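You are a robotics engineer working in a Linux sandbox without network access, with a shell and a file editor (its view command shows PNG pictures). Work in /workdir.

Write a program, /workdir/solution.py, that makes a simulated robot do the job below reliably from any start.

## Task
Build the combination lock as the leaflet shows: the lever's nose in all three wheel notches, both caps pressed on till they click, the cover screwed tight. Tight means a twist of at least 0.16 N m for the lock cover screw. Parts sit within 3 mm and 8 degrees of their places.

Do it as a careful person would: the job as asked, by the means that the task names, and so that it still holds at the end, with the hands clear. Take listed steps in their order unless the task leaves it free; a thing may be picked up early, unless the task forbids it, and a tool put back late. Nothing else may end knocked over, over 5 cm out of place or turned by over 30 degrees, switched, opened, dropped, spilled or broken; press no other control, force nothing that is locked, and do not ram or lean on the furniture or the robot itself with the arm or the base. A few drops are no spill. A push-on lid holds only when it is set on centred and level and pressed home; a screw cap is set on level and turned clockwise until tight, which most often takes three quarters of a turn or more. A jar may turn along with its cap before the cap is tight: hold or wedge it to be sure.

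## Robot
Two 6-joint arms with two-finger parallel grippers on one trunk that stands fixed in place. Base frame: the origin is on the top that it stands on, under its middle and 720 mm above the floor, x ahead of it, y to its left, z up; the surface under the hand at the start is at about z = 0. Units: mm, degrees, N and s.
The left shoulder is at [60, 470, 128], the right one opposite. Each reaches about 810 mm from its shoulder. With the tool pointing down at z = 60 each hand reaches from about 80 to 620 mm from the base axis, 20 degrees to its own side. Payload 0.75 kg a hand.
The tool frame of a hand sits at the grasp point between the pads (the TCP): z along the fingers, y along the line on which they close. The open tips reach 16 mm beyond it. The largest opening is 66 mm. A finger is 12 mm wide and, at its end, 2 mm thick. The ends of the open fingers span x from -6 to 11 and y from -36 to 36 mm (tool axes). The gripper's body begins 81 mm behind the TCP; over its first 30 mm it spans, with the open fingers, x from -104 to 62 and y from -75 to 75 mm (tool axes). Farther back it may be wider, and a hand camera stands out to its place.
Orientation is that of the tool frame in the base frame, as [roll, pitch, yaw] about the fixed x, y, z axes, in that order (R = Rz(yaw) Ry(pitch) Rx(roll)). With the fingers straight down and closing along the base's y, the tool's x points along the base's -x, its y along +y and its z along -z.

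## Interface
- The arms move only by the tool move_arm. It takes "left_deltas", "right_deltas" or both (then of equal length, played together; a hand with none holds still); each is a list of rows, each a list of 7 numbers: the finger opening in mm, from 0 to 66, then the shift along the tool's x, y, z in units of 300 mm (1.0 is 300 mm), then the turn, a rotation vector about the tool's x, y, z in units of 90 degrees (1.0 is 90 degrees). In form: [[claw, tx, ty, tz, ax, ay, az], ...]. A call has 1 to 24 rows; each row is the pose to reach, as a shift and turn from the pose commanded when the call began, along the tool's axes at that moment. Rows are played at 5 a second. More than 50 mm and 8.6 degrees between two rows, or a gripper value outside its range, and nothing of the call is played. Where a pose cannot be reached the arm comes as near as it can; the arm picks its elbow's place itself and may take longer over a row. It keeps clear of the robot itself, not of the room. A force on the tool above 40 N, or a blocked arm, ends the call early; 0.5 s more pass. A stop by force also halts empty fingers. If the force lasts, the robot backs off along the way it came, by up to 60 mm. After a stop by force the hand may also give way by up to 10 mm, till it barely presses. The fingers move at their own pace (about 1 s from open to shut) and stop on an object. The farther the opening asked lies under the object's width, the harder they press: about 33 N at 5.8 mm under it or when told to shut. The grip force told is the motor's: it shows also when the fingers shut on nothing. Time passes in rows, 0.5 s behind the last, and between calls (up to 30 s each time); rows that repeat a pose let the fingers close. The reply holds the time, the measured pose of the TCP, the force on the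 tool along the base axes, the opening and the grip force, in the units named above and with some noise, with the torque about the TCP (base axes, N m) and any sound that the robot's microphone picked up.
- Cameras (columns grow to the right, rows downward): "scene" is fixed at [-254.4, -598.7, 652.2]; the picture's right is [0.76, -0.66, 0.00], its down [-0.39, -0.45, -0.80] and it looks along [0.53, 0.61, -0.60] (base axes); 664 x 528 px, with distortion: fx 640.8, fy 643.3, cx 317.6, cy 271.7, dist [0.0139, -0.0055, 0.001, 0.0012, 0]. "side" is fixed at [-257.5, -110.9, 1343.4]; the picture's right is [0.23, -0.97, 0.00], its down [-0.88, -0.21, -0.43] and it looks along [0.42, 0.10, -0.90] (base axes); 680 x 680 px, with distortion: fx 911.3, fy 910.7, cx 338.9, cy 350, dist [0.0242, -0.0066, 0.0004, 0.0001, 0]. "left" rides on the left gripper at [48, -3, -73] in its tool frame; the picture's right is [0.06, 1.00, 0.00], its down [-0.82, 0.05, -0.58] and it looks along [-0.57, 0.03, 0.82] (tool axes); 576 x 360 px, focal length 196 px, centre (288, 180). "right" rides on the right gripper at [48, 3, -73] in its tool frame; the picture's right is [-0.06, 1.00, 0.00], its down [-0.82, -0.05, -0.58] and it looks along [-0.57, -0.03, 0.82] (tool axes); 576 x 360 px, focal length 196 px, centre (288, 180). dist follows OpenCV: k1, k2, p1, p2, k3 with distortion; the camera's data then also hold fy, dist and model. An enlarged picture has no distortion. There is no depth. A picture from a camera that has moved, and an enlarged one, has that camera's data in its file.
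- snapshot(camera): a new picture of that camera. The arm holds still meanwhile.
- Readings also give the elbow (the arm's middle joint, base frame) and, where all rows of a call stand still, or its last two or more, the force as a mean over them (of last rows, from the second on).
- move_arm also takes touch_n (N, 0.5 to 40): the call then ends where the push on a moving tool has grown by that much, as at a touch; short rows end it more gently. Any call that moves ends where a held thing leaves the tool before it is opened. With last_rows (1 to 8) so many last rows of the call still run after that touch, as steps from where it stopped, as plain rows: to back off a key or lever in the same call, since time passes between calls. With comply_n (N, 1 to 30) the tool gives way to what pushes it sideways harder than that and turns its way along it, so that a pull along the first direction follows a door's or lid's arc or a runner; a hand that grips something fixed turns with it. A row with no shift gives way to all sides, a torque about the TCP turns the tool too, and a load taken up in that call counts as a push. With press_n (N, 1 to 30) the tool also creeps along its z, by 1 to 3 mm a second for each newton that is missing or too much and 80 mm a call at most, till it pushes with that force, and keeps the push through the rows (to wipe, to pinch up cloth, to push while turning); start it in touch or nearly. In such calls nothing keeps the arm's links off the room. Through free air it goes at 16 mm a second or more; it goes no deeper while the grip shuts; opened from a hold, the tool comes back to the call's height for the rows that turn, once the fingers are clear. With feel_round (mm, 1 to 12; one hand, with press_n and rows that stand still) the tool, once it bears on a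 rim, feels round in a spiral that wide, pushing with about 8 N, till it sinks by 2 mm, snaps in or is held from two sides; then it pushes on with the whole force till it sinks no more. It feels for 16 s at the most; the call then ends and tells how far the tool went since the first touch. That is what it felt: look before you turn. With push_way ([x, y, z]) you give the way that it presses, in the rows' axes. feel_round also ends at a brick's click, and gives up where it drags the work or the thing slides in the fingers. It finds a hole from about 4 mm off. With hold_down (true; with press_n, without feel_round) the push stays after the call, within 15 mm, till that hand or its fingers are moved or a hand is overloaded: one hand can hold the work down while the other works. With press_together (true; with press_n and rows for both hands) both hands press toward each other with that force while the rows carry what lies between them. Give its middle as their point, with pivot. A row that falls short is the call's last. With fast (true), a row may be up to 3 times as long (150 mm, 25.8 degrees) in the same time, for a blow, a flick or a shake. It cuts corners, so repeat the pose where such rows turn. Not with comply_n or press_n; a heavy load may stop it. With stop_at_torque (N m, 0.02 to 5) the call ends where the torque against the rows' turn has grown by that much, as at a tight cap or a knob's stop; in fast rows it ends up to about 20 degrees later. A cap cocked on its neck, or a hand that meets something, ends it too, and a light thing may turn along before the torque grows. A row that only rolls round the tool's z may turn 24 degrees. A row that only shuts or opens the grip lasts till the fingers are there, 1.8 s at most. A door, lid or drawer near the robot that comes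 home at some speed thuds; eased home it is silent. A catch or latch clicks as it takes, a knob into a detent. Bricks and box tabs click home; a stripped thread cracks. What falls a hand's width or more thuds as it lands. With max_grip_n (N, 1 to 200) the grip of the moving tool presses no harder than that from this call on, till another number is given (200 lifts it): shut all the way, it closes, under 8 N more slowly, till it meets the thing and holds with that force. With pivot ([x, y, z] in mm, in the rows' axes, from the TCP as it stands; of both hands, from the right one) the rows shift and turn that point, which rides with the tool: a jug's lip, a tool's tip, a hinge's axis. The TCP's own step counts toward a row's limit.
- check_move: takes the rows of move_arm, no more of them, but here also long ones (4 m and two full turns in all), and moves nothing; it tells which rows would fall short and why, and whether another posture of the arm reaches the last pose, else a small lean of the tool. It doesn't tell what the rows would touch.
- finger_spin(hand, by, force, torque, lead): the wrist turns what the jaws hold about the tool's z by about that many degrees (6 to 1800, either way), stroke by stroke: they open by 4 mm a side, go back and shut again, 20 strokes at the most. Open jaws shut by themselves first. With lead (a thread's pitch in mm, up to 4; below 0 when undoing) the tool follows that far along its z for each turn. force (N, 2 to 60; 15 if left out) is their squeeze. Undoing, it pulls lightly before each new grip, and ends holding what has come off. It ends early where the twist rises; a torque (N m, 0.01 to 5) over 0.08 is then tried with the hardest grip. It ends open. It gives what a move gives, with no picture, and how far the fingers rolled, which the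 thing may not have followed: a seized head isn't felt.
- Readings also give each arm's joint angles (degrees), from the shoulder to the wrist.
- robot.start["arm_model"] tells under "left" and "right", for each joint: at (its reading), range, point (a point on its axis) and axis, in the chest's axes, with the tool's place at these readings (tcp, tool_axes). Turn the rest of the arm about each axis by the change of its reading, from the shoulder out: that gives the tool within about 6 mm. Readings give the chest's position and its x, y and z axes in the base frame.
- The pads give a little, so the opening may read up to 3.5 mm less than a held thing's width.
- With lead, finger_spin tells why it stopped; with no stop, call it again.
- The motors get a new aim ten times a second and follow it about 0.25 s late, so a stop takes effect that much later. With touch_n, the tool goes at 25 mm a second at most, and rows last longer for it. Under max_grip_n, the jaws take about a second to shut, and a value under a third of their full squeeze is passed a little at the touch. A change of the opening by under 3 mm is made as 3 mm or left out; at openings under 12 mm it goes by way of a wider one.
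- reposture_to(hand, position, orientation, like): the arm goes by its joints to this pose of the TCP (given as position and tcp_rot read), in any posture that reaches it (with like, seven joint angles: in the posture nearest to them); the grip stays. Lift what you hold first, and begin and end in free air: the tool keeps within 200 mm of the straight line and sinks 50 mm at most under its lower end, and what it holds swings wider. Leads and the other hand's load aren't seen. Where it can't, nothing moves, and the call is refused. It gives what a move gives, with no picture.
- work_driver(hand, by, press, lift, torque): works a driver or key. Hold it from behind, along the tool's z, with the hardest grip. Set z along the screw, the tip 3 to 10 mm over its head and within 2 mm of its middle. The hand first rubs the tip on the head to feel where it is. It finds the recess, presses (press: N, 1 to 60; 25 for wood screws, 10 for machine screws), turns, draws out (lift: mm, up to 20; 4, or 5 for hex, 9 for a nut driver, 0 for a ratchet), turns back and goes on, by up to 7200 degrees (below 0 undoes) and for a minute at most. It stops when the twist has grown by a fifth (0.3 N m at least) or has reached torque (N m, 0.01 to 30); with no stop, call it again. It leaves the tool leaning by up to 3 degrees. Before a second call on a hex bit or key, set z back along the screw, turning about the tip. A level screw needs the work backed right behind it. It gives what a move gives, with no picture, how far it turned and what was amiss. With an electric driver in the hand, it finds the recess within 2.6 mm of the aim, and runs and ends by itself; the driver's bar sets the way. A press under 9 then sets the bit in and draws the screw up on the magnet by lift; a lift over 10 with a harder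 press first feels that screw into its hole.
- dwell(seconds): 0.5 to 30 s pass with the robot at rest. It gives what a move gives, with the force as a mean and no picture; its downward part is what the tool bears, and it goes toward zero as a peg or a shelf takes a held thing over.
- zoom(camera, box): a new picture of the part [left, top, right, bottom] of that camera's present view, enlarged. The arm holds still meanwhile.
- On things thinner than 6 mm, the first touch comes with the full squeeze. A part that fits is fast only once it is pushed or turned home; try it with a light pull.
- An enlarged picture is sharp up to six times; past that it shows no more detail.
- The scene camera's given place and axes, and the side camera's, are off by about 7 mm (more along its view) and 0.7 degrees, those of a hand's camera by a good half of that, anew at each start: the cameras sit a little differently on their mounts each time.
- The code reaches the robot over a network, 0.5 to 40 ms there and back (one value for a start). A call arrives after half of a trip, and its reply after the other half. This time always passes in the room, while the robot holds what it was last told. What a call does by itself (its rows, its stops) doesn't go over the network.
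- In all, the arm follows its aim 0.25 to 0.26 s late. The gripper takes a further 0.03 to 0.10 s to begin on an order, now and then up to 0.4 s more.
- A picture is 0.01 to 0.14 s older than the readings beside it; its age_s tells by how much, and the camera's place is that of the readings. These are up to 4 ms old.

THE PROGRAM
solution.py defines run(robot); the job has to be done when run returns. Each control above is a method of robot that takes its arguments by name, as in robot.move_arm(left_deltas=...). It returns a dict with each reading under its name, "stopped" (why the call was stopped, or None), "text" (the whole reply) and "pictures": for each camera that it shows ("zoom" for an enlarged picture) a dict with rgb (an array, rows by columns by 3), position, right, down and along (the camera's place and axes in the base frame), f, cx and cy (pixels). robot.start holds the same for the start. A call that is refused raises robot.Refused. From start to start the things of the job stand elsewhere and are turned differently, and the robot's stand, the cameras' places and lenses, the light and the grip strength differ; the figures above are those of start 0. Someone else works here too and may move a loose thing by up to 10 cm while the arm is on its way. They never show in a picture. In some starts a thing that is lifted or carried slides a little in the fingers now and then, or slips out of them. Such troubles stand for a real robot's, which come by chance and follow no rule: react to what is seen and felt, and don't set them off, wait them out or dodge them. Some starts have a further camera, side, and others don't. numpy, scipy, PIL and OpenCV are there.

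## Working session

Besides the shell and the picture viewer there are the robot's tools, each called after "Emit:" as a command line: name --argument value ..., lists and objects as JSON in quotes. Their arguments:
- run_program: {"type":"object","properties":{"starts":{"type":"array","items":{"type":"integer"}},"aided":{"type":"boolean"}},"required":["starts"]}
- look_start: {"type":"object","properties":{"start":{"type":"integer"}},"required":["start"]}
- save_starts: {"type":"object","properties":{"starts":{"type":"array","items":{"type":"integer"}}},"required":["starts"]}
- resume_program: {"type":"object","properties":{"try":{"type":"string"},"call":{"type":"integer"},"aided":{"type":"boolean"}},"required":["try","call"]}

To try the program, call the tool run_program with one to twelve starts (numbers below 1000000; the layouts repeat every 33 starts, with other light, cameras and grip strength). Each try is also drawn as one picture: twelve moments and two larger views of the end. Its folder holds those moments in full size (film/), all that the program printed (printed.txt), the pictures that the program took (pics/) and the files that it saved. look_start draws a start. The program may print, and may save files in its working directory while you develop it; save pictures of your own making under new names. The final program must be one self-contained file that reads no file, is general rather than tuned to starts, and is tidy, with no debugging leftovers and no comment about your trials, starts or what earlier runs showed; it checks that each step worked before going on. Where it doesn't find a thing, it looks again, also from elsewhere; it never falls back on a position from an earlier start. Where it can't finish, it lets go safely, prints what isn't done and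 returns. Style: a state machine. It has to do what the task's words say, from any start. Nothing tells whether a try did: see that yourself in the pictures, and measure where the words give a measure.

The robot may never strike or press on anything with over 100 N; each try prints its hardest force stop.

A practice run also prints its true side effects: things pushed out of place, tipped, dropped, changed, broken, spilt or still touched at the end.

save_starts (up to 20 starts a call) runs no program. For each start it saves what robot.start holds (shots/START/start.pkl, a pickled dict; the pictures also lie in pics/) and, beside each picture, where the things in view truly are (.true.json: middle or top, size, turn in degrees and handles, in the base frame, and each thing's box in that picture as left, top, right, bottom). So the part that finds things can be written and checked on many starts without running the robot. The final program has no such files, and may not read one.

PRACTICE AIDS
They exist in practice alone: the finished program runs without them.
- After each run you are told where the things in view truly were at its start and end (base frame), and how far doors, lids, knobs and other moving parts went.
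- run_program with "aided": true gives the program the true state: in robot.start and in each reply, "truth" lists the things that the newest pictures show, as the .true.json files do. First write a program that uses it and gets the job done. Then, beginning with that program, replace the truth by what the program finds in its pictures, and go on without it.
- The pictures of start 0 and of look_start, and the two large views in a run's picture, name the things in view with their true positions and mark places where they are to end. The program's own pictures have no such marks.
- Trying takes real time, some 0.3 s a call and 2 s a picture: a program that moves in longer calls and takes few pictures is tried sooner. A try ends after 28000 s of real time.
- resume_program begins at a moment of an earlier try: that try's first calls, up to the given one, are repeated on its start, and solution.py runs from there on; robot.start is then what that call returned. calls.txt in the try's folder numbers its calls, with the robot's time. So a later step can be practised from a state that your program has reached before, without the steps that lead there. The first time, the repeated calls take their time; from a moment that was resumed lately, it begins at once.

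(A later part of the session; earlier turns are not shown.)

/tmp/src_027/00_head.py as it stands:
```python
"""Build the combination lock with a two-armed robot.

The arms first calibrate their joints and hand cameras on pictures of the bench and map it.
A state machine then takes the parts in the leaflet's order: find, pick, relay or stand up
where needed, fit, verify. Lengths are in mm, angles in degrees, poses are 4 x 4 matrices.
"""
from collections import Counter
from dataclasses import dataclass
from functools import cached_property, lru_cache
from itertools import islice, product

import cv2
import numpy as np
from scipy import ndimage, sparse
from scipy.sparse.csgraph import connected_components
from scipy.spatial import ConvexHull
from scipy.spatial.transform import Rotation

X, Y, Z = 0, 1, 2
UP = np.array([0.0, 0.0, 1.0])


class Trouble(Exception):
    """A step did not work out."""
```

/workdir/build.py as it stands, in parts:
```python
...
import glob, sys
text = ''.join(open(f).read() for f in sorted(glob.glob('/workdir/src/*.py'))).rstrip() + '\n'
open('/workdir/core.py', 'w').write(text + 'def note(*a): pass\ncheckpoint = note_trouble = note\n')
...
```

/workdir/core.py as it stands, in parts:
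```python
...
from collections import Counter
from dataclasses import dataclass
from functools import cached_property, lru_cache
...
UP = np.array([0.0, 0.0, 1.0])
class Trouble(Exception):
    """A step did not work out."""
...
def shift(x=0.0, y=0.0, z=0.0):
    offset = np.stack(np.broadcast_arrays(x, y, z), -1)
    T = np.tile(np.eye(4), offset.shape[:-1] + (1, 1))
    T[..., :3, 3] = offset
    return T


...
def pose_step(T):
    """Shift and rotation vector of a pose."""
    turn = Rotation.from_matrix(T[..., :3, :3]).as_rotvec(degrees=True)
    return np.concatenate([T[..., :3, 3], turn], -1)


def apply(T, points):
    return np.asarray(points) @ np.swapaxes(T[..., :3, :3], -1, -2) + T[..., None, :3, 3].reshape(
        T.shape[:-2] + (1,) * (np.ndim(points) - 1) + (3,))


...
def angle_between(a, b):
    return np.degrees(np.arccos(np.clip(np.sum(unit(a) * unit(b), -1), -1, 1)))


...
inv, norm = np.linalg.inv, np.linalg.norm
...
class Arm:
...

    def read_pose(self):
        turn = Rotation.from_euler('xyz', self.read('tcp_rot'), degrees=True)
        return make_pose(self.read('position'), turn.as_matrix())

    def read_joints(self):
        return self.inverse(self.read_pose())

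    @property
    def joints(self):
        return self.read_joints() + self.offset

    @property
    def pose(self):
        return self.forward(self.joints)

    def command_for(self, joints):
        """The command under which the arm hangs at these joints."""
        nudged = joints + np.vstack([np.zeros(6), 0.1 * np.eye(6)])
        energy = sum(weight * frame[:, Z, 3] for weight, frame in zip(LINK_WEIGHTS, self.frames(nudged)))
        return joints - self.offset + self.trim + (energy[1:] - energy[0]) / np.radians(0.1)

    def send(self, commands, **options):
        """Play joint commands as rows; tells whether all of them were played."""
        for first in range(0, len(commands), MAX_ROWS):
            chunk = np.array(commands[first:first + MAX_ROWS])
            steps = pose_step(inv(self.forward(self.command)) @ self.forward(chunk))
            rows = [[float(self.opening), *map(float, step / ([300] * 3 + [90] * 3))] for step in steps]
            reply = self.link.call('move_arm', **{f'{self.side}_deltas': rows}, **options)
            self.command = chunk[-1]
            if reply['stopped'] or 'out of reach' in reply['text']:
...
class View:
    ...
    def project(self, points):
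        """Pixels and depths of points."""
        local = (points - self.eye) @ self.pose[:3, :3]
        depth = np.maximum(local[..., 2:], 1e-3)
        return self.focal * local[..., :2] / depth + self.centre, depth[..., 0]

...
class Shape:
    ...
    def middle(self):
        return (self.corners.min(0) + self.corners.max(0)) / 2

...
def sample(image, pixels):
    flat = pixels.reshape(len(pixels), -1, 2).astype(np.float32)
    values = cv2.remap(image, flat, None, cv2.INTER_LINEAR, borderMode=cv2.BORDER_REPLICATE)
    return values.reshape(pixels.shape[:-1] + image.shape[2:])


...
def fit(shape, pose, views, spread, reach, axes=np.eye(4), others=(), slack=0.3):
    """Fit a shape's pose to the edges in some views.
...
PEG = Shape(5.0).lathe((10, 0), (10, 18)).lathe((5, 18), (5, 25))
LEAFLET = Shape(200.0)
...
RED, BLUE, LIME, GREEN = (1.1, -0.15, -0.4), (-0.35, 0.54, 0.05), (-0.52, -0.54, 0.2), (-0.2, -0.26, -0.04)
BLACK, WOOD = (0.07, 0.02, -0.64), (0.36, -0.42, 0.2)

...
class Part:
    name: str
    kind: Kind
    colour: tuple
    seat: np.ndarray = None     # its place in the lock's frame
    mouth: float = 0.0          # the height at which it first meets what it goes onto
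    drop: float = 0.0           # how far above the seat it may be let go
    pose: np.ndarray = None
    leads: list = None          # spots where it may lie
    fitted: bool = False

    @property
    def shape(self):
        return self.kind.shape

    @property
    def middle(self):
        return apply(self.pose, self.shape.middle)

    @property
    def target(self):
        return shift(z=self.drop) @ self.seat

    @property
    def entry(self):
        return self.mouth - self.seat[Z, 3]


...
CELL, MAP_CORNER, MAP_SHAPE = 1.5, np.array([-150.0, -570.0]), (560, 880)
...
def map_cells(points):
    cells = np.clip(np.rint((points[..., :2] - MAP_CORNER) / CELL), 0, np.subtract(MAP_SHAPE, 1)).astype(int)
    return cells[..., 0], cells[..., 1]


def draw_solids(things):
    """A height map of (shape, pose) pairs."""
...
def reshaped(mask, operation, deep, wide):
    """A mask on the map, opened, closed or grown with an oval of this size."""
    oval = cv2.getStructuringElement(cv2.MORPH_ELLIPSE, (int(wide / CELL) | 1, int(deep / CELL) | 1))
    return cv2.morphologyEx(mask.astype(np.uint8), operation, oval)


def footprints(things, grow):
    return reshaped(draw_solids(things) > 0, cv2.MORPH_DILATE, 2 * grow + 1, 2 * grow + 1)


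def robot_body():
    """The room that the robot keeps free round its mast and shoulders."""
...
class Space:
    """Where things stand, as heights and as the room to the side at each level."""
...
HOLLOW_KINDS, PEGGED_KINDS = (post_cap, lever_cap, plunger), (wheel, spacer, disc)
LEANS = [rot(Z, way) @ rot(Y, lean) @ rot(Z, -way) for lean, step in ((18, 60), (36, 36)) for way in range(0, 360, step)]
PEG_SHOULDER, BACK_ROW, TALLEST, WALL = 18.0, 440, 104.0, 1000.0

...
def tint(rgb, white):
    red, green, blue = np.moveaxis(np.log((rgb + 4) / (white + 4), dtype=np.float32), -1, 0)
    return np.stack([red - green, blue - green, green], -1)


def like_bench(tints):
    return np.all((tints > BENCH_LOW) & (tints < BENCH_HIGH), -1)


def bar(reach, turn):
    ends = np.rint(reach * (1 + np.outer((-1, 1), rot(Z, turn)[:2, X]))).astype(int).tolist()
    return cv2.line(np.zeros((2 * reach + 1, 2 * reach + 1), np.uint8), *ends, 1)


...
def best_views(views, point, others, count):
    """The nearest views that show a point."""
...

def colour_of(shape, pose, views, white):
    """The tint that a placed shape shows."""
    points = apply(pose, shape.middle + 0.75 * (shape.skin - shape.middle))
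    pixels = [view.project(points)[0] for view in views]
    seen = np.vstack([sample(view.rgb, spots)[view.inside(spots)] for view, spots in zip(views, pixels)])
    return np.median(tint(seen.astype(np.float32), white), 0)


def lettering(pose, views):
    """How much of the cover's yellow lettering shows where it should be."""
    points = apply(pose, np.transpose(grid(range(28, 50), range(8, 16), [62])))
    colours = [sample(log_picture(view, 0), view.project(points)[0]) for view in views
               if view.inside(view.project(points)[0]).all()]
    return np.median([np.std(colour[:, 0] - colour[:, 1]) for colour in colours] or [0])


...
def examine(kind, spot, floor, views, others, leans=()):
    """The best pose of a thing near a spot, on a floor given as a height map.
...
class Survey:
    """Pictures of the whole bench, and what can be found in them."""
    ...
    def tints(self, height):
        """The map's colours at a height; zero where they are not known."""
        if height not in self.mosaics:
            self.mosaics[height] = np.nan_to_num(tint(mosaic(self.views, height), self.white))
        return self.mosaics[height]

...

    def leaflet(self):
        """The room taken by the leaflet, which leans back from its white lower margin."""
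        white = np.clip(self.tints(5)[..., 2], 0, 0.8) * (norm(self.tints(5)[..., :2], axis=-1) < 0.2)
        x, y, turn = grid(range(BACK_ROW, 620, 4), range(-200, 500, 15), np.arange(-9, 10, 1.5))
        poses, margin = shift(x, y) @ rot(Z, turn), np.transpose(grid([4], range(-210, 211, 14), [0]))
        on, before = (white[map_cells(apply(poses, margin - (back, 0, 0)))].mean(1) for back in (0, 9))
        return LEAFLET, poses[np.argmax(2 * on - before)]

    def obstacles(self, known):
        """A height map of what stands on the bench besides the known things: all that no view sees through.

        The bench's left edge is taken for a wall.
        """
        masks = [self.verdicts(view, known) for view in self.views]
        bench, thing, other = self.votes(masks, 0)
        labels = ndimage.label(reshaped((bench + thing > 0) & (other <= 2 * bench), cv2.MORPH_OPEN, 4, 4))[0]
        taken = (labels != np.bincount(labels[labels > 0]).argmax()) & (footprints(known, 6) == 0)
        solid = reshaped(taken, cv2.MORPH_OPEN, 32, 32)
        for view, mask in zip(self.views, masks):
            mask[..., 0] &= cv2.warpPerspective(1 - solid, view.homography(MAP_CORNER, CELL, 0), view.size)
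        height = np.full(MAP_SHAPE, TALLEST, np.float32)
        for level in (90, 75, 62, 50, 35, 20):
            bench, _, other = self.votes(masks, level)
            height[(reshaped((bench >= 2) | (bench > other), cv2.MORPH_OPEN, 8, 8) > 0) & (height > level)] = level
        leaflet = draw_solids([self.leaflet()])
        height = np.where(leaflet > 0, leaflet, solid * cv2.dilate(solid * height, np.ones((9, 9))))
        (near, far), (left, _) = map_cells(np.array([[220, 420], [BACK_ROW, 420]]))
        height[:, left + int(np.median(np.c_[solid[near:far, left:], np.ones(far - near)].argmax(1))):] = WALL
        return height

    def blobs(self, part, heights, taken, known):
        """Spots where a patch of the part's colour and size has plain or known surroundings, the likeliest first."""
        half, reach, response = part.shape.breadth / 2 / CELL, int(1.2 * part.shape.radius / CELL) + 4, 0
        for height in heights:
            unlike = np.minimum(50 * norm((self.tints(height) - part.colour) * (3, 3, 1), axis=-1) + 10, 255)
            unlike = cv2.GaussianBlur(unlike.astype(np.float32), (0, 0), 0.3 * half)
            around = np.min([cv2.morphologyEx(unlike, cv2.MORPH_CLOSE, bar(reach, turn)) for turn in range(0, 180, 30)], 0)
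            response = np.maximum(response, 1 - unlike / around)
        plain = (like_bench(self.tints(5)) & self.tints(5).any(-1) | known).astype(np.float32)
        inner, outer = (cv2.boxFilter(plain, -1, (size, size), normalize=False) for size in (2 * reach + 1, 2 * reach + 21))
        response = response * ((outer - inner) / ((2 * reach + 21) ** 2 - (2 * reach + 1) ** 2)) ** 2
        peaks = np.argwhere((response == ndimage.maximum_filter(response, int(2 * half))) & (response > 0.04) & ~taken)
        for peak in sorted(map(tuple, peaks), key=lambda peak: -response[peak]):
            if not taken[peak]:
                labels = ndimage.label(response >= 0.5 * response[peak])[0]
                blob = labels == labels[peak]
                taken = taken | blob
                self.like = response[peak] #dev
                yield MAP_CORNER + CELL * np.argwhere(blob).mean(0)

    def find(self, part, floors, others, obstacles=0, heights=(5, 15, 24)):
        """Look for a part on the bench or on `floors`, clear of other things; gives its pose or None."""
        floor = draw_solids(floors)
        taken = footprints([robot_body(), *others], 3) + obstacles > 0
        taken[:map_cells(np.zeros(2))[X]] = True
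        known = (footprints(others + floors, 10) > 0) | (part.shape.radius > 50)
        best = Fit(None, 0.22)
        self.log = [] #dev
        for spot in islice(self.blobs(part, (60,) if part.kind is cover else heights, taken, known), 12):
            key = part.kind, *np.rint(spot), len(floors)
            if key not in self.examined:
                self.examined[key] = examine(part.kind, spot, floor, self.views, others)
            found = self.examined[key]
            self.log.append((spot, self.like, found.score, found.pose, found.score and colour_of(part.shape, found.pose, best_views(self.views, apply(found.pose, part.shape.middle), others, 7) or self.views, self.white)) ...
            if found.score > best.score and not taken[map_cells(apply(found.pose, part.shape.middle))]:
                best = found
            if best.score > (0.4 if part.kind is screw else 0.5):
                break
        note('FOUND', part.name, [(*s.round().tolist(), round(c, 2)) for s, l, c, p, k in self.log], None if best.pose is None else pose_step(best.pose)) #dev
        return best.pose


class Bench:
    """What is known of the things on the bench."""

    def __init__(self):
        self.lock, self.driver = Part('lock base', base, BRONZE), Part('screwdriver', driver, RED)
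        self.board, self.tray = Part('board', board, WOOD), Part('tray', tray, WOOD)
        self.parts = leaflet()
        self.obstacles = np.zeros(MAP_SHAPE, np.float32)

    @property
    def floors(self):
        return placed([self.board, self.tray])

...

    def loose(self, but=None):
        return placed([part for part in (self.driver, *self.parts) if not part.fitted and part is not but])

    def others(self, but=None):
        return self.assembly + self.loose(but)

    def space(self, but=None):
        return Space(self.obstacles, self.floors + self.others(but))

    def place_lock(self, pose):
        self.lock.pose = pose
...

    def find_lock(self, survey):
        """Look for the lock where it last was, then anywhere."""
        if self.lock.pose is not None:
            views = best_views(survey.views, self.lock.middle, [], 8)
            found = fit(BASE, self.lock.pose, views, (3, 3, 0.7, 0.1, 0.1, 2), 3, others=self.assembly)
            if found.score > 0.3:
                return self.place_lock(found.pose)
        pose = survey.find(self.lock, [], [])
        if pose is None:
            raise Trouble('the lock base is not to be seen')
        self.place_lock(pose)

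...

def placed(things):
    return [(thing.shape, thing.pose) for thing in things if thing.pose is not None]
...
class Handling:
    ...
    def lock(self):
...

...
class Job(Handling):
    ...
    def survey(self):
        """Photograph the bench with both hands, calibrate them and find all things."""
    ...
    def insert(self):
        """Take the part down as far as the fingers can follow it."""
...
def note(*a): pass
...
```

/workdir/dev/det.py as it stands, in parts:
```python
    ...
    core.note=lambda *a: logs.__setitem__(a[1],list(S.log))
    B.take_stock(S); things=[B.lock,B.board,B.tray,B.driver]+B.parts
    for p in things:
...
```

```bash
cd /workdir && python3 - <<'E'
import sys; sys.path.insert(0,'/workdir')
from dev.ed import sub, cut
sub('src/00_head.py',("from dataclasses import dataclass","from dataclasses import dataclass, field"))
sub('src/50_parts.py',("    leads: list = None          # spots where it may lie","    leads: list = field(default_factory=list)   # spots where it may lie"),
("(0.36, -0.42, 0.2)","(0.34, -0.4, 0.2)"))
f='src/70_bench.py'
cut(f,"def colour_of(","def lettering",'''def merit(part, found, views, others, white):
    """The score of a fit, lessened if what it covers has another hue than the part."""
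    shape = part.shape
    if not found.score or shape.radius > 60:
        return found.score
    points = apply(found.pose, shape.middle + 0.75 * (shape.skin - shape.middle))
    colours = [sample(view.rgb, view.project(points)[0])
               for view in best_views(views, apply(found.pose, shape.middle), others, 7) or views]
    hue = np.median(tint(np.vstack(colours).astype(np.float32), white), 0)[:2]
    note('    hue', part.name, hue, round(found.score, 2)) if len(views) < 4 else None #dev
    return found.score * np.exp(-(max(norm(hue - part.colour[:2]) - 0.2, 0) / 0.12) ** 2)


''')
cut(f,"    def blobs(self, part","class Bench",'''    def blobs(self, part, heights, taken, known):
        """Spots where a patch of the part's colour and size has plain or known surroundings, and how clear each is."""
        half, reach, response = part.shape.breadth / 2 / CELL, int(1.2 * part.shape.radius / CELL) + 4, 0
        for height in heights:
            unlike = np.minimum(50 * norm((self.tints(height) - part.colour) * (3, 3, 1), axis=-1) + 10, 255)
            unlike = cv2.GaussianBlur(unlike.astype(np.float32), (0, 0), 0.3 * half)
            around = np.min([cv2.morphologyEx(unlike, cv2.MORPH_CLOSE, bar(reach, turn)) for turn in range(0, 180, 30)], 0)
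            response = np.maximum(response, 1 - unlike / around)
        plain = (like_bench(self.tints(5)) & self.tints(5).any(-1) | known).astype(np.float32)
        inner, outer = (cv2.boxFilter(plain, -1, (size, size), normalize=False) for size in (2 * reach + 1, 2 * reach + 21))
        response = response * ((outer - inner) / ((2 * reach + 21) ** 2 - (2 * reach + 1) ** 2)) ** 2
        peaks = np.argwhere((response == ndimage.maximum_filter(response, int(2 * half))) & (response > 0.04) & ~taken)
        for peak in sorted(map(tuple, peaks), key=lambda peak: -response[peak]):
            if not taken[peak]:
                labels = ndimage.label(response >= 0.5 * response[peak])[0]
                blob = labels == labels[peak]
                taken = taken | blob
                yield MAP_CORNER + CELL * np.argwhere(blob).mean(0), response[peak]

    def find(self, part, floors, others, barred=0, heights=(5, 15, 24)):
        """Look for a part on the bench or on `floors`; sets its pose, if one fits, and adds to its leads."""
        floor = draw_solids(floors)
        taken = reshaped(draw_solids([robot_body(), *others]) > floor, cv2.MORPH_DILATE, 7, 7) + barred > 0
        taken[:map_cells(np.zeros(2))[X]] = taken[map_cells(np.full(2, REACH))[X]:] = True
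        known = (footprints(others + floors, 10) > 0) | (part.shape.radius > 50)
        best, leads = 0.22, []
        self.log = [] #dev
        for spot, clarity in islice(self.blobs(part, (60,) if part.kind is cover else heights, taken, known), 10):
            key = part.kind, *np.rint(spot), len(floors)
            if key not in self.examined:
                self.examined[key] = examine(part.kind, spot, floor, self.views, others)
            found = self.examined[key]
            score = merit(part, found, self.views, others, self.white)
            self.log.append((spot, clarity, score, found.pose)) #dev
            leads.append((score + clarity, spot))
            if score > best and not taken[map_cells(apply(found.pose, part.shape.middle))]:
                best, part.pose = score, found.pose
            if best > (0.42 if part.kind is screw else 0.5):
                break
        part.leads += [spot for promise, spot in sorted(leads, key=lambda lead: -lead[0])[:4] if promise > 0.3]
        note('FOUND', part.name, [(*s.round().astype(int).tolist(), round(float(l), 2), round(float(c), 2)) for s, l, c, p in self.log], None if part.pose is None else pose_step(part.pose)) #dev


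''')
sub(f,("PEG_SHOULDER, BACK_ROW, TALLEST, WALL = 18.0, 440, 104.0, 1000.0","PEG_SHOULDER, BACK_ROW, REACH, TALLEST, WALL = 18.0, 440, 600, 104.0, 1000.0"),
("""    def leaflet(self):
        \"\"\"The room taken by the leaflet, which leans back from its white lower margin.\"\"\"""","""    @cached_property
    def leaflet(self):
        \"\"\"A height map of the leaflet, which leans back from its white lower margin.\"\"\""""),
("        return LEAFLET, poses[np.argmax(2 * on - before)]","        return draw_solids([(LEAFLET, poses[np.argmax(2 * on - before)])])"),
("""        leaflet = draw_solids([self.leaflet()])
        height = np.where(leaflet > 0, leaflet, solid""","""        height = np.where(self.leaflet > 0, self.leaflet, solid"""),
("""        self.parts = leaflet()
        self.obstacles = np.zeros(MAP_SHAPE, np.float32)
""","""        self.parts, self.pegs = leaflet(), []
        self.obstacles = np.zeros(MAP_SHAPE, np.float32)
        self.white = None   # the colour of the bench top
"""),
("return placed([self.board, self.tray])","return placed([self.board, self.tray]) + self.pegs"),
("""    def loose(self, but=None):
        return placed([part for part in (self.driver, *self.parts) if not part.fitted and part is not but])

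    def others(self, but=None):
        return self.assembly + self.loose(but)

    def space(self, but=None):
        return Space(self.obstacles, self.floors + self.others(but))
""","""    @property
    def loose(self):
        return [part for part in (self.driver, *self.parts) if not part.fitted]

    def others(self, but=None):
        return self.assembly + placed([part for part in self.loose if part is not but])

    def space(self, but=None, trim=0):
        \"\"\"The room for moving one part; near it the generous outline of obstacles can be trimmed.\"\"\"
        obstacles = self.obstacles
        if trim:
            trimmed = cv2.erode(obstacles, np.ones((int(2 * trim / CELL) | 1,) * 2))
            obstacles = np.where(footprints(placed([but]), 110), trimmed, obstacles)
        return Space(obstacles, self.floors + self.others(but))
"""))
cut(f,"    def find_lock(self, survey):","def placed",'''    def confirm(self, thing, views, least=0.42):
        """Keep a thing's pose, corrected, only if the views show it there."""
        if thing.pose is not None:
            others = self.others(thing)
            views = best_views(views, thing.middle, [], 8)
            found = fit(thing.shape, thing.pose, views, (3, 3, 0.7, 0.1, 0.1, 2), 3, others=others)
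            thing.pose = found.pose if merit(thing, found, views, others, self.white) > least else None

    def take_stock(self, survey):
        """Find all things, the broadest first and strays on top of others last, and map what else stands about."""
        searched_before, self.white = self.white is not None, survey.white
        self.confirm(self.lock, survey.views, 0.3)
        if self.lock.pose is None:
            survey.find(self.lock, [], [], survey.leaflet)
        if self.lock.pose is None:
            raise Trouble('the lock base is not to be seen')
        self.place_lock(self.lock.pose)
        for thing in self.board, self.tray, *self.loose:
            self.confirm(thing, survey.views)
            thing.leads = []
        for floor in self.board, self.tray:
            if floor.pose is None:
                survey.find(floor, [], self.assembly + self.floors, survey.leaflet)

        def missing():
            return sorted((part for part in self.loose if part.pose is None), key=lambda part: -part.shape.breadth)

        for part in missing():
            if part.shape.breadth > 30:
                survey.find(part, self.floors, self.others(), survey.leaflet)
        self.obstacles = survey.obstacles(self.floors + self.others())
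        for part in missing():
            if part.shape.breadth <= 30:
                survey.find(part, self.floors, self.others(), self.obstacles)
        for part in missing() if searched_before else ():
            twins = placed([twin for twin in self.loose if (twin.kind, twin.colour) == (part.kind, part.colour)])
            survey.find(part, self.floors + self.others(), self.others(), survey.leaflet + footprints(twins, 3), (28, 45, 90))
        self.pegs = self.pegs or [(PEG, shift(*part.middle[:2])) for part in self.loose
                                  if part.kind in PEGGED_KINDS and part.pose is not None]

    def identify(self, part, spot, views):
        """Tell from near views whether a part lies at a spot, and how."""
        for other in self.loose:
            if other.pose is not None and norm(other.middle[:2] - spot) < 12:
                other.leads.insert(0, other.middle[:2])
                self.confirm(other, views, 1 if (other.kind, other.colour) == (part.kind, part.colour) else 0.42)
        others = self.others()
        found = examine(part.kind, spot, draw_solids(self.floors + others), views, others, LEANS)
        note('CLOSER', part.name, spot.round(), len(views), round(found.score, 2), found.pose is not None and pose_step(found.pose)) #dev
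        if merit(part, found, views, others, self.white) > 0.42:
            part.pose = found.pose
            self.obstacles[footprints(placed([part]), part.shape.breadth / 5) > 0] = 0
        return part.pose is not None


''')
sub('dev/det.py',("B.take_stock(S); things","B.take_stock(S); B.pegs_=B.pegs; things"))
E
python3 build.py dev/log.py dev/h.py
cat > /tmp/t1.py <<'E'
from dev.lap import *
import core
core.note=lambda *a: print(*a)
t0=time.time(); B=Bench(); S=Survey(lap('027_start2',0)[1]); B.take_stock(S); print('t',time.time()-t0)
for p in B.parts[:4]: p.fitted=True
B.place_lock(B.lock.pose); arms,views=lap('027_start2',1); t0=time.time(); B.take_stock(Survey(views)); print('t',time.time()-t0)
for p in B.parts[4:7]: print(p.name,p.leads,None if p.pose is None else (p.middle,angle_between(p.pose[:3,2],UP)))
for p,spot in ((B.parts[4],(276,238)),(B.parts[6],(311,286))):
    p.pose=None; t0=time.time(); vs=best_views(views,np.r_[spot,15],[],3); print(B.identify(p,np.array(spot,float),vs),time.time()-t0, p.pose is not None and (p.middle,angle_between(p.pose[:3,2],UP)))
E
./py -W ignore /tmp/t1.py 2>&1 | cut -c1-260
```

```text
2262 lines
FOUND lock base [(273, 55, 0.75, 0.51)] [269.91  74.25  -0.22   0.01  -0.02 -89.56]
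FOUND board [(295, -161, 0.75, 0.54)] [ 298.09 -162.61   -0.26    0.16    0.02   -3.04]
FOUND tray [(324, 332, 0.63, 0.74)] [317.94 336.3   -0.39   0.03  -0.03 -10.93]
FOUND cover [(419, 62, 0.66, 0.6)] [ 428.53   68.17    0.8     0.17    0.09 -167.43]
FOUND brass wheel [(331, 383, 0.58, 0.7)] [335.15 378.92  17.96   0.02   0.01 -65.87]
FOUND steel wheel [(235, 306, 0.46, 0.71)] [ 234.5   306.61   17.9     0.      0.01 -160.54]
FOUND copper wheel [(251, 396, 0.71, 0.59)] [251.45 395.17  17.56   0.01  -0.   -31.14]
FOUND drive disc [(318, 289, 0.69, 0.6)] [317.93 290.68  18.03  -0.     0.01  -0.  ]
FOUND screwdriver [(332, -162, 0.8, 0.13), (444, -155, 0.76, 0.56)] [ 477.91 -261.72    6.59  -79.02   58.57   83.21]
FOUND spacer 1 [(415, 378, 0.65, 0.71)] [415.89 376.56  17.86  -0.     0.     0.  ]
FOUND spacer 2 [(394, 262, 0.64, 0.74)] [394.15 262.51  18.05  -0.01   0.01  -0.  ]
FOUND spacer 3 [(404, 321, 0.63, 0.75)] [404.91 319.67  17.79  -0.01  -0.     0.  ]
FOUND bolt [(35, -105, 0.55, 0.51)] [  40.99 -106.42    0.4     0.02    0.02  146.2 ]
FOUND post cap [(332, -162, 0.83, 0.45), (429, 393, 0.13, 0.0), (409, 248, 0.12, 0.0), (197, 282, 0.11, 0.0), (199, 297, 0.07, 0.0), (297, -66, 0.07, 0.0), (378, 244, 0.07, 0.0), (65, 114, 0.07, 0.0), (231, 273, 0.07, 0.0), (364, -301, 0.06, 0.0)] [ 332.72 -16
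FOUND lever [(64, 114, 0.8, 0.0), (359, -312, 0.52, 0.44), (436, 383, 0.38, 0.05), (199, 284, 0.35, 0.0), (205, 290, 0.3, 0.0), (403, 246, 0.26, 0.03), (234, 426, 0.16, 0.01), (373, -237, 0.14, 0.0), (206, 26, 0.13, 0.0), (215, -208, 0.12, 0.0)] [ 360.66 -319.
FOUND lever cap [(139, -68, 0.81, 0.51)] [ 138.97  -68.32    0.22    0.01    0.04 -180.  ]
FOUND plunger [(64, 114, 0.83, 0.59)] [ 63.98 114.27  -0.24  -0.01   0.    -0.  ]
FOUND spring [(302, -80, 0.48, 0.23), (295, -171, 0.47, 0.51)] [ 294.73 -170.27    9.9    -0.01   -0.01   -0.  ]
FOUND screw 1 [(302, -80, 0.5, 0.35), (401, -30, 0.24, 0.33), (394, -37, 0.18, 0.34), (521, -356, 0.17, 0.0), (292, -171, 0.15, 0.0), (213, -181, 0.14, 0.16), (334, -78, 0.11, 0.02), (304, 218, 0.11, 0.0), (400, 256, 0.11, 0.0), (350, 239, 0.11, 0.19)] [ 300.6
FOUND screw 2 [(401, -30, 0.24, 0.33), (394, -37, 0.18, 0.34), (521, -356, 0.17, 0.0), (292, -171, 0.15, 0.0), (213, -181, 0.14, 0.16), (334, -78, 0.11, 0.02), (304, 218, 0.11, 0.0), (400, 256, 0.11, 0.0), (350, 239, 0.11, 0.19), (419, 271, 0.11, 0.02)] [400.1
t 62.53572654724121
FOUND copper wheel [(276, 242, 0.66, 0.64)] [275.86 238.93   4.74  12.09   2.55 -46.76]
FOUND drive disc [(310, 284, 0.63, 0.37), (415, -37, 0.27, 0.0), (41, -74, 0.24, 0.0), (318, 238, 0.18, 0.0), (139, -47, 0.16, 0.0), (379, 127, 0.16, 0.0), (362, -344, 0.15, 0.0), (444, -196, 0.14, 0.0), (249, 398, 0.14, 0.0), (415, 416, 0.13, 0.0)] [314.35 28
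FOUND screw 1 [(303, -81, 0.53, 0.32), (400, 322, 0.35, 0.25), (401, -29, 0.3, 0.35), (537, -501, 0.24, 0.21), (531, -487, 0.23, 0.15), (572, -511, 0.14, 0.18), (543, -505, 0.14, 0.22), (522, -476, 0.11, 0.0), (249, 395, 0.1, 0.01), (258, -76, 0.1, 0.0)] [400.
FOUND screw 2 [(303, -81, 0.53, 0.32), (400, 322, 0.35, 0.25), (537, -501, 0.24, 0.21), (531, -487, 0.23, 0.15), (572, -511, 0.14, 0.18), (543, -505, 0.14, 0.22), (522, -476, 0.11, 0.0), (249, 395, 0.1, 0.01), (258, -76, 0.1, 0.0), (414, 375, 0.1, 0.01)] [ 300
t 18.154791593551636
copper wheel [array([276.21, 242.22])] (array([275.75, 238.42,   7.18]), np.float64(12.01820809604797))
spacer 3 [] (array([402.51, 321.74,  19.65]), np.float64(0.010623558568922388))
drive disc [array([310.  , 284.24])] (array([313.93, 287.31,  13.22]), np.float64(9.83341642091962))
CLOSER copper wheel [276. 238.] 3 0.65 [275.86 238.87   4.75  12.17   2.47 -46.96]
    hue copper wheel [ 0.65 -0.5 ] 0.65
True 3.0826070308685303 (array([275.75, 238.36,   7.2 ]), np.float64(12.06938467757608))
CLOSER drive disc [311. 286.] 3 0.66 [311.94 287.37  19.96  32.45 -21.01  -0.09]
    hue drive disc [0.05 0.05] 0.66
True 0.46805500984191895 (array([310.92, 285.8 ,  22.3 ]), np.float64(38.65841898519978))
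```

```bash
cd /workdir && ls && ls src dev && wc -l src/* solution.py && cat dev/h.py && cat dev/log.py && cat build.py
```

```text
build.py
core.py
ctl.py
dev
exp
kfit.py
mont.py
ortho.py
pics
py
runs
sfm.py
shots
solution.py
src
start0
dev:
col.py
det.py
e10.py
e5.py
e6.py
e7.py
e8.py
e9.py
ed.py
fake.py
h.py
known.pkl
known.py
lap.py
log.py
mk.py
off.py
plan.py
prep.py
ref.py

src:
00_head.py
10_geometry.py
20_arm.py
30_camera.py
40_shape.py
50_parts.py
60_space.py
70_bench.py
75_handling.py
80_job.py
    26 src/00_head.py
    67 src/10_geometry.py
   198 src/20_arm.py
   177 src/30_camera.py
   240 src/40_shape.py
   183 src/50_parts.py
   241 src/60_space.py
   398 src/70_bench.py
   224 src/75_handling.py
   434 src/80_job.py
  2262 solution.py
  4450 total
import os, io, traceback, gzip
_fit = fit; _ov = [0]; _T0 = time.time(); _OFF = [0]; QUIET = [False]
def _name(shape): return next((k for k, v in globals().items() if v is shape and k.isupper()), '?')
def fit(shape, pose, views, spread, reach, axes=np.eye(4), others=(), slack=0.3):
    f = _fit(shape, pose, views, spread, reach, axes, others, slack)
    if len(views) <= 2 and _name(shape) != '?' and sys._getframe(1).f_code.co_name != 'refine':
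        fr = make_pose(apply(pose, shape.middle), axes[:3, :3]); _ov[0] += 1
        note('  fit', _ov[0], _name(shape), pose_step(inv(fr) @ f.pose @ inv(pose) @ fr), 'score %.2f n %d' % (f.score, f.seen))
        v = views[0]; im = np.clip(v.rgb[..., ::-1] * min(2., 110 / np.median(v.rgb)), 0, 255).astype('uint8').copy()
        P, px, n, sc = seen_edges(shape, f.pose, v, others)
        for p in px: cv2.circle(im, tuple((p * 16).astype(int)), 10, (0, 255, 0), -1, cv2.LINE_AA, 4)
        cv2.putText(im, f'{_ov[0]} {_name(shape)} {f.score:.2f}', (4, 18), 0, .6, (0, 255, 255), 2); cv2.imwrite(f'ov{_ov[0]:03d}.jpg', im, [cv2.IMWRITE_JPEG_QUALITY, 80])
    return f
class _P(pickle.Pickler):
    def persistent_id(s, o):
        if isinstance(o, (Kind, Shape)) or (isinstance(o, type) and o.__name__ in ('Job', 'Bench', 'Part', 'Move', 'Arm', 'Link')):
            return next(k for k, v in globals().items() if v is o)
        if isinstance(o, (Logged, Space)): return 'None'
class _U(pickle.Unpickler):
    def persistent_load(s, k): return globals().get(k)
def checkpoint(job, state):
    n = len(LOG) - 1 + _OFF[0]
    note('==', state.__name__, job.part.name if job.part else '', 'call', n, 't', job.link.reading.get('t'), 'real %.0f cpu %.0f' % (time.time() - _T0, time.process_time()))
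    if state.__name__ in ('plan', 'enter', 'inspect', 'run_down', 'hand_over', 'aim_driver', 'hand_back', 'clear', 'put_back'):
        keep = job.link.reading; job.link.reading = _strip(keep)
        with gzip.open(f'state_{n}.pkl', 'wb', 1) as f: _P(f).dump((job, state.__name__, n))
        job.link.reading = keep
    if state.__name__ == 'plan': save_log()
    if os.path.exists('/workdir/STOP'): save_log(); raise SystemExit
def note_trouble(state, trouble):
    note('TROUBLE', state.__name__, repr(trouble))
    if not isinstance(trouble, Trouble): note(traceback.format_exc())
def load_job(path):
    with gzip.open('/workdir/runs/' + path) as f: return _U(f).load()
def run(robot):
    try:
        if RESUME:
            job, name, n = load_job(RESUME); _OFF[0] = n; job.link.robot = Logged(robot)
            if 'left_position' in robot.start: job.link.reading = robot.start
            job.space = job.bench.space(job.part); job.run(getattr(job, FIRST or name))
        else:
            job = Job(Logged(robot)); job.run(job.survey)
    finally:
        save_log()
import sys
RESUME = FIRST = None
import pickle, time
np.set_printoptions(precision=2, suppress=True, linewidth=200)
LOG = []
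def _strip(r):
    d = {k: v for k, v in r.items() if k != 'pictures'}
    d['pictures'] = {c: {k: v for k, v in p.items() if k != 'rgb'} for c, p in (r.get('pictures') or {}).items()}
    return d
class Logged:
    def __init__(s, robot):
        s.robot = robot; s.start = robot.start; s.Refused = robot.Refused
        LOG.append(('start', {}, _strip(robot.start)))
    def __getattr__(s, name):
        def f(**kw):
            r = getattr(s.robot, name)(**kw); LOG.append((name, kw, _strip(r)))
            extra = [l for l in r.get('text', '').splitlines() if l.split(':')[0].split('_')[0] not in ('left', 'right', 't', 'chest position', 'chest axes') and 'allow a turn' not in l]
            if extra and name not in ('zoom', 'snapshot'): note('  >>', name, ' | '.join(extra)[:400])
            return r
        return f
def save_log(): pickle.dump(LOG, open('log.pkl', 'wb'))
_out = None
def note(*a):
    global _out
    if _out is None: _out = open('notes.txt', 'a')
    print(f'[{len(LOG)-1}]', *a, file=_out, flush=True)
"""python3 build.py [dev files...]  -> solution.py; lines that end in #dev are left out of the final build"""
import glob, sys
text = ''.join(open(f).read() for f in sorted(glob.glob('/workdir/src/*.py'))).rstrip() + '\n'
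open('/workdir/core.py', 'w').write(text + 'def note(*a): pass\ncheckpoint = note_trouble = note\n')
if len(sys.argv) == 1:
    text = ''.join(l for l in text.splitlines(True) if not l.rstrip().endswith('#dev'))
for f in sys.argv[1:]:
    text += '\n\n' + open(f).read()
open('/workdir/solution.py', 'w').write(text)
print(len(text.splitlines()), 'lines')
```

```bash
cd /workdir; ls /tmp/det_*.pkl 2>/dev/null | wc -l; ls runs | tail
```

```text
23
026_start16
026_start17
026_start18
026_start2
026_start21
026_start4
026_start5
026_start6
027_start0
027_start2
```

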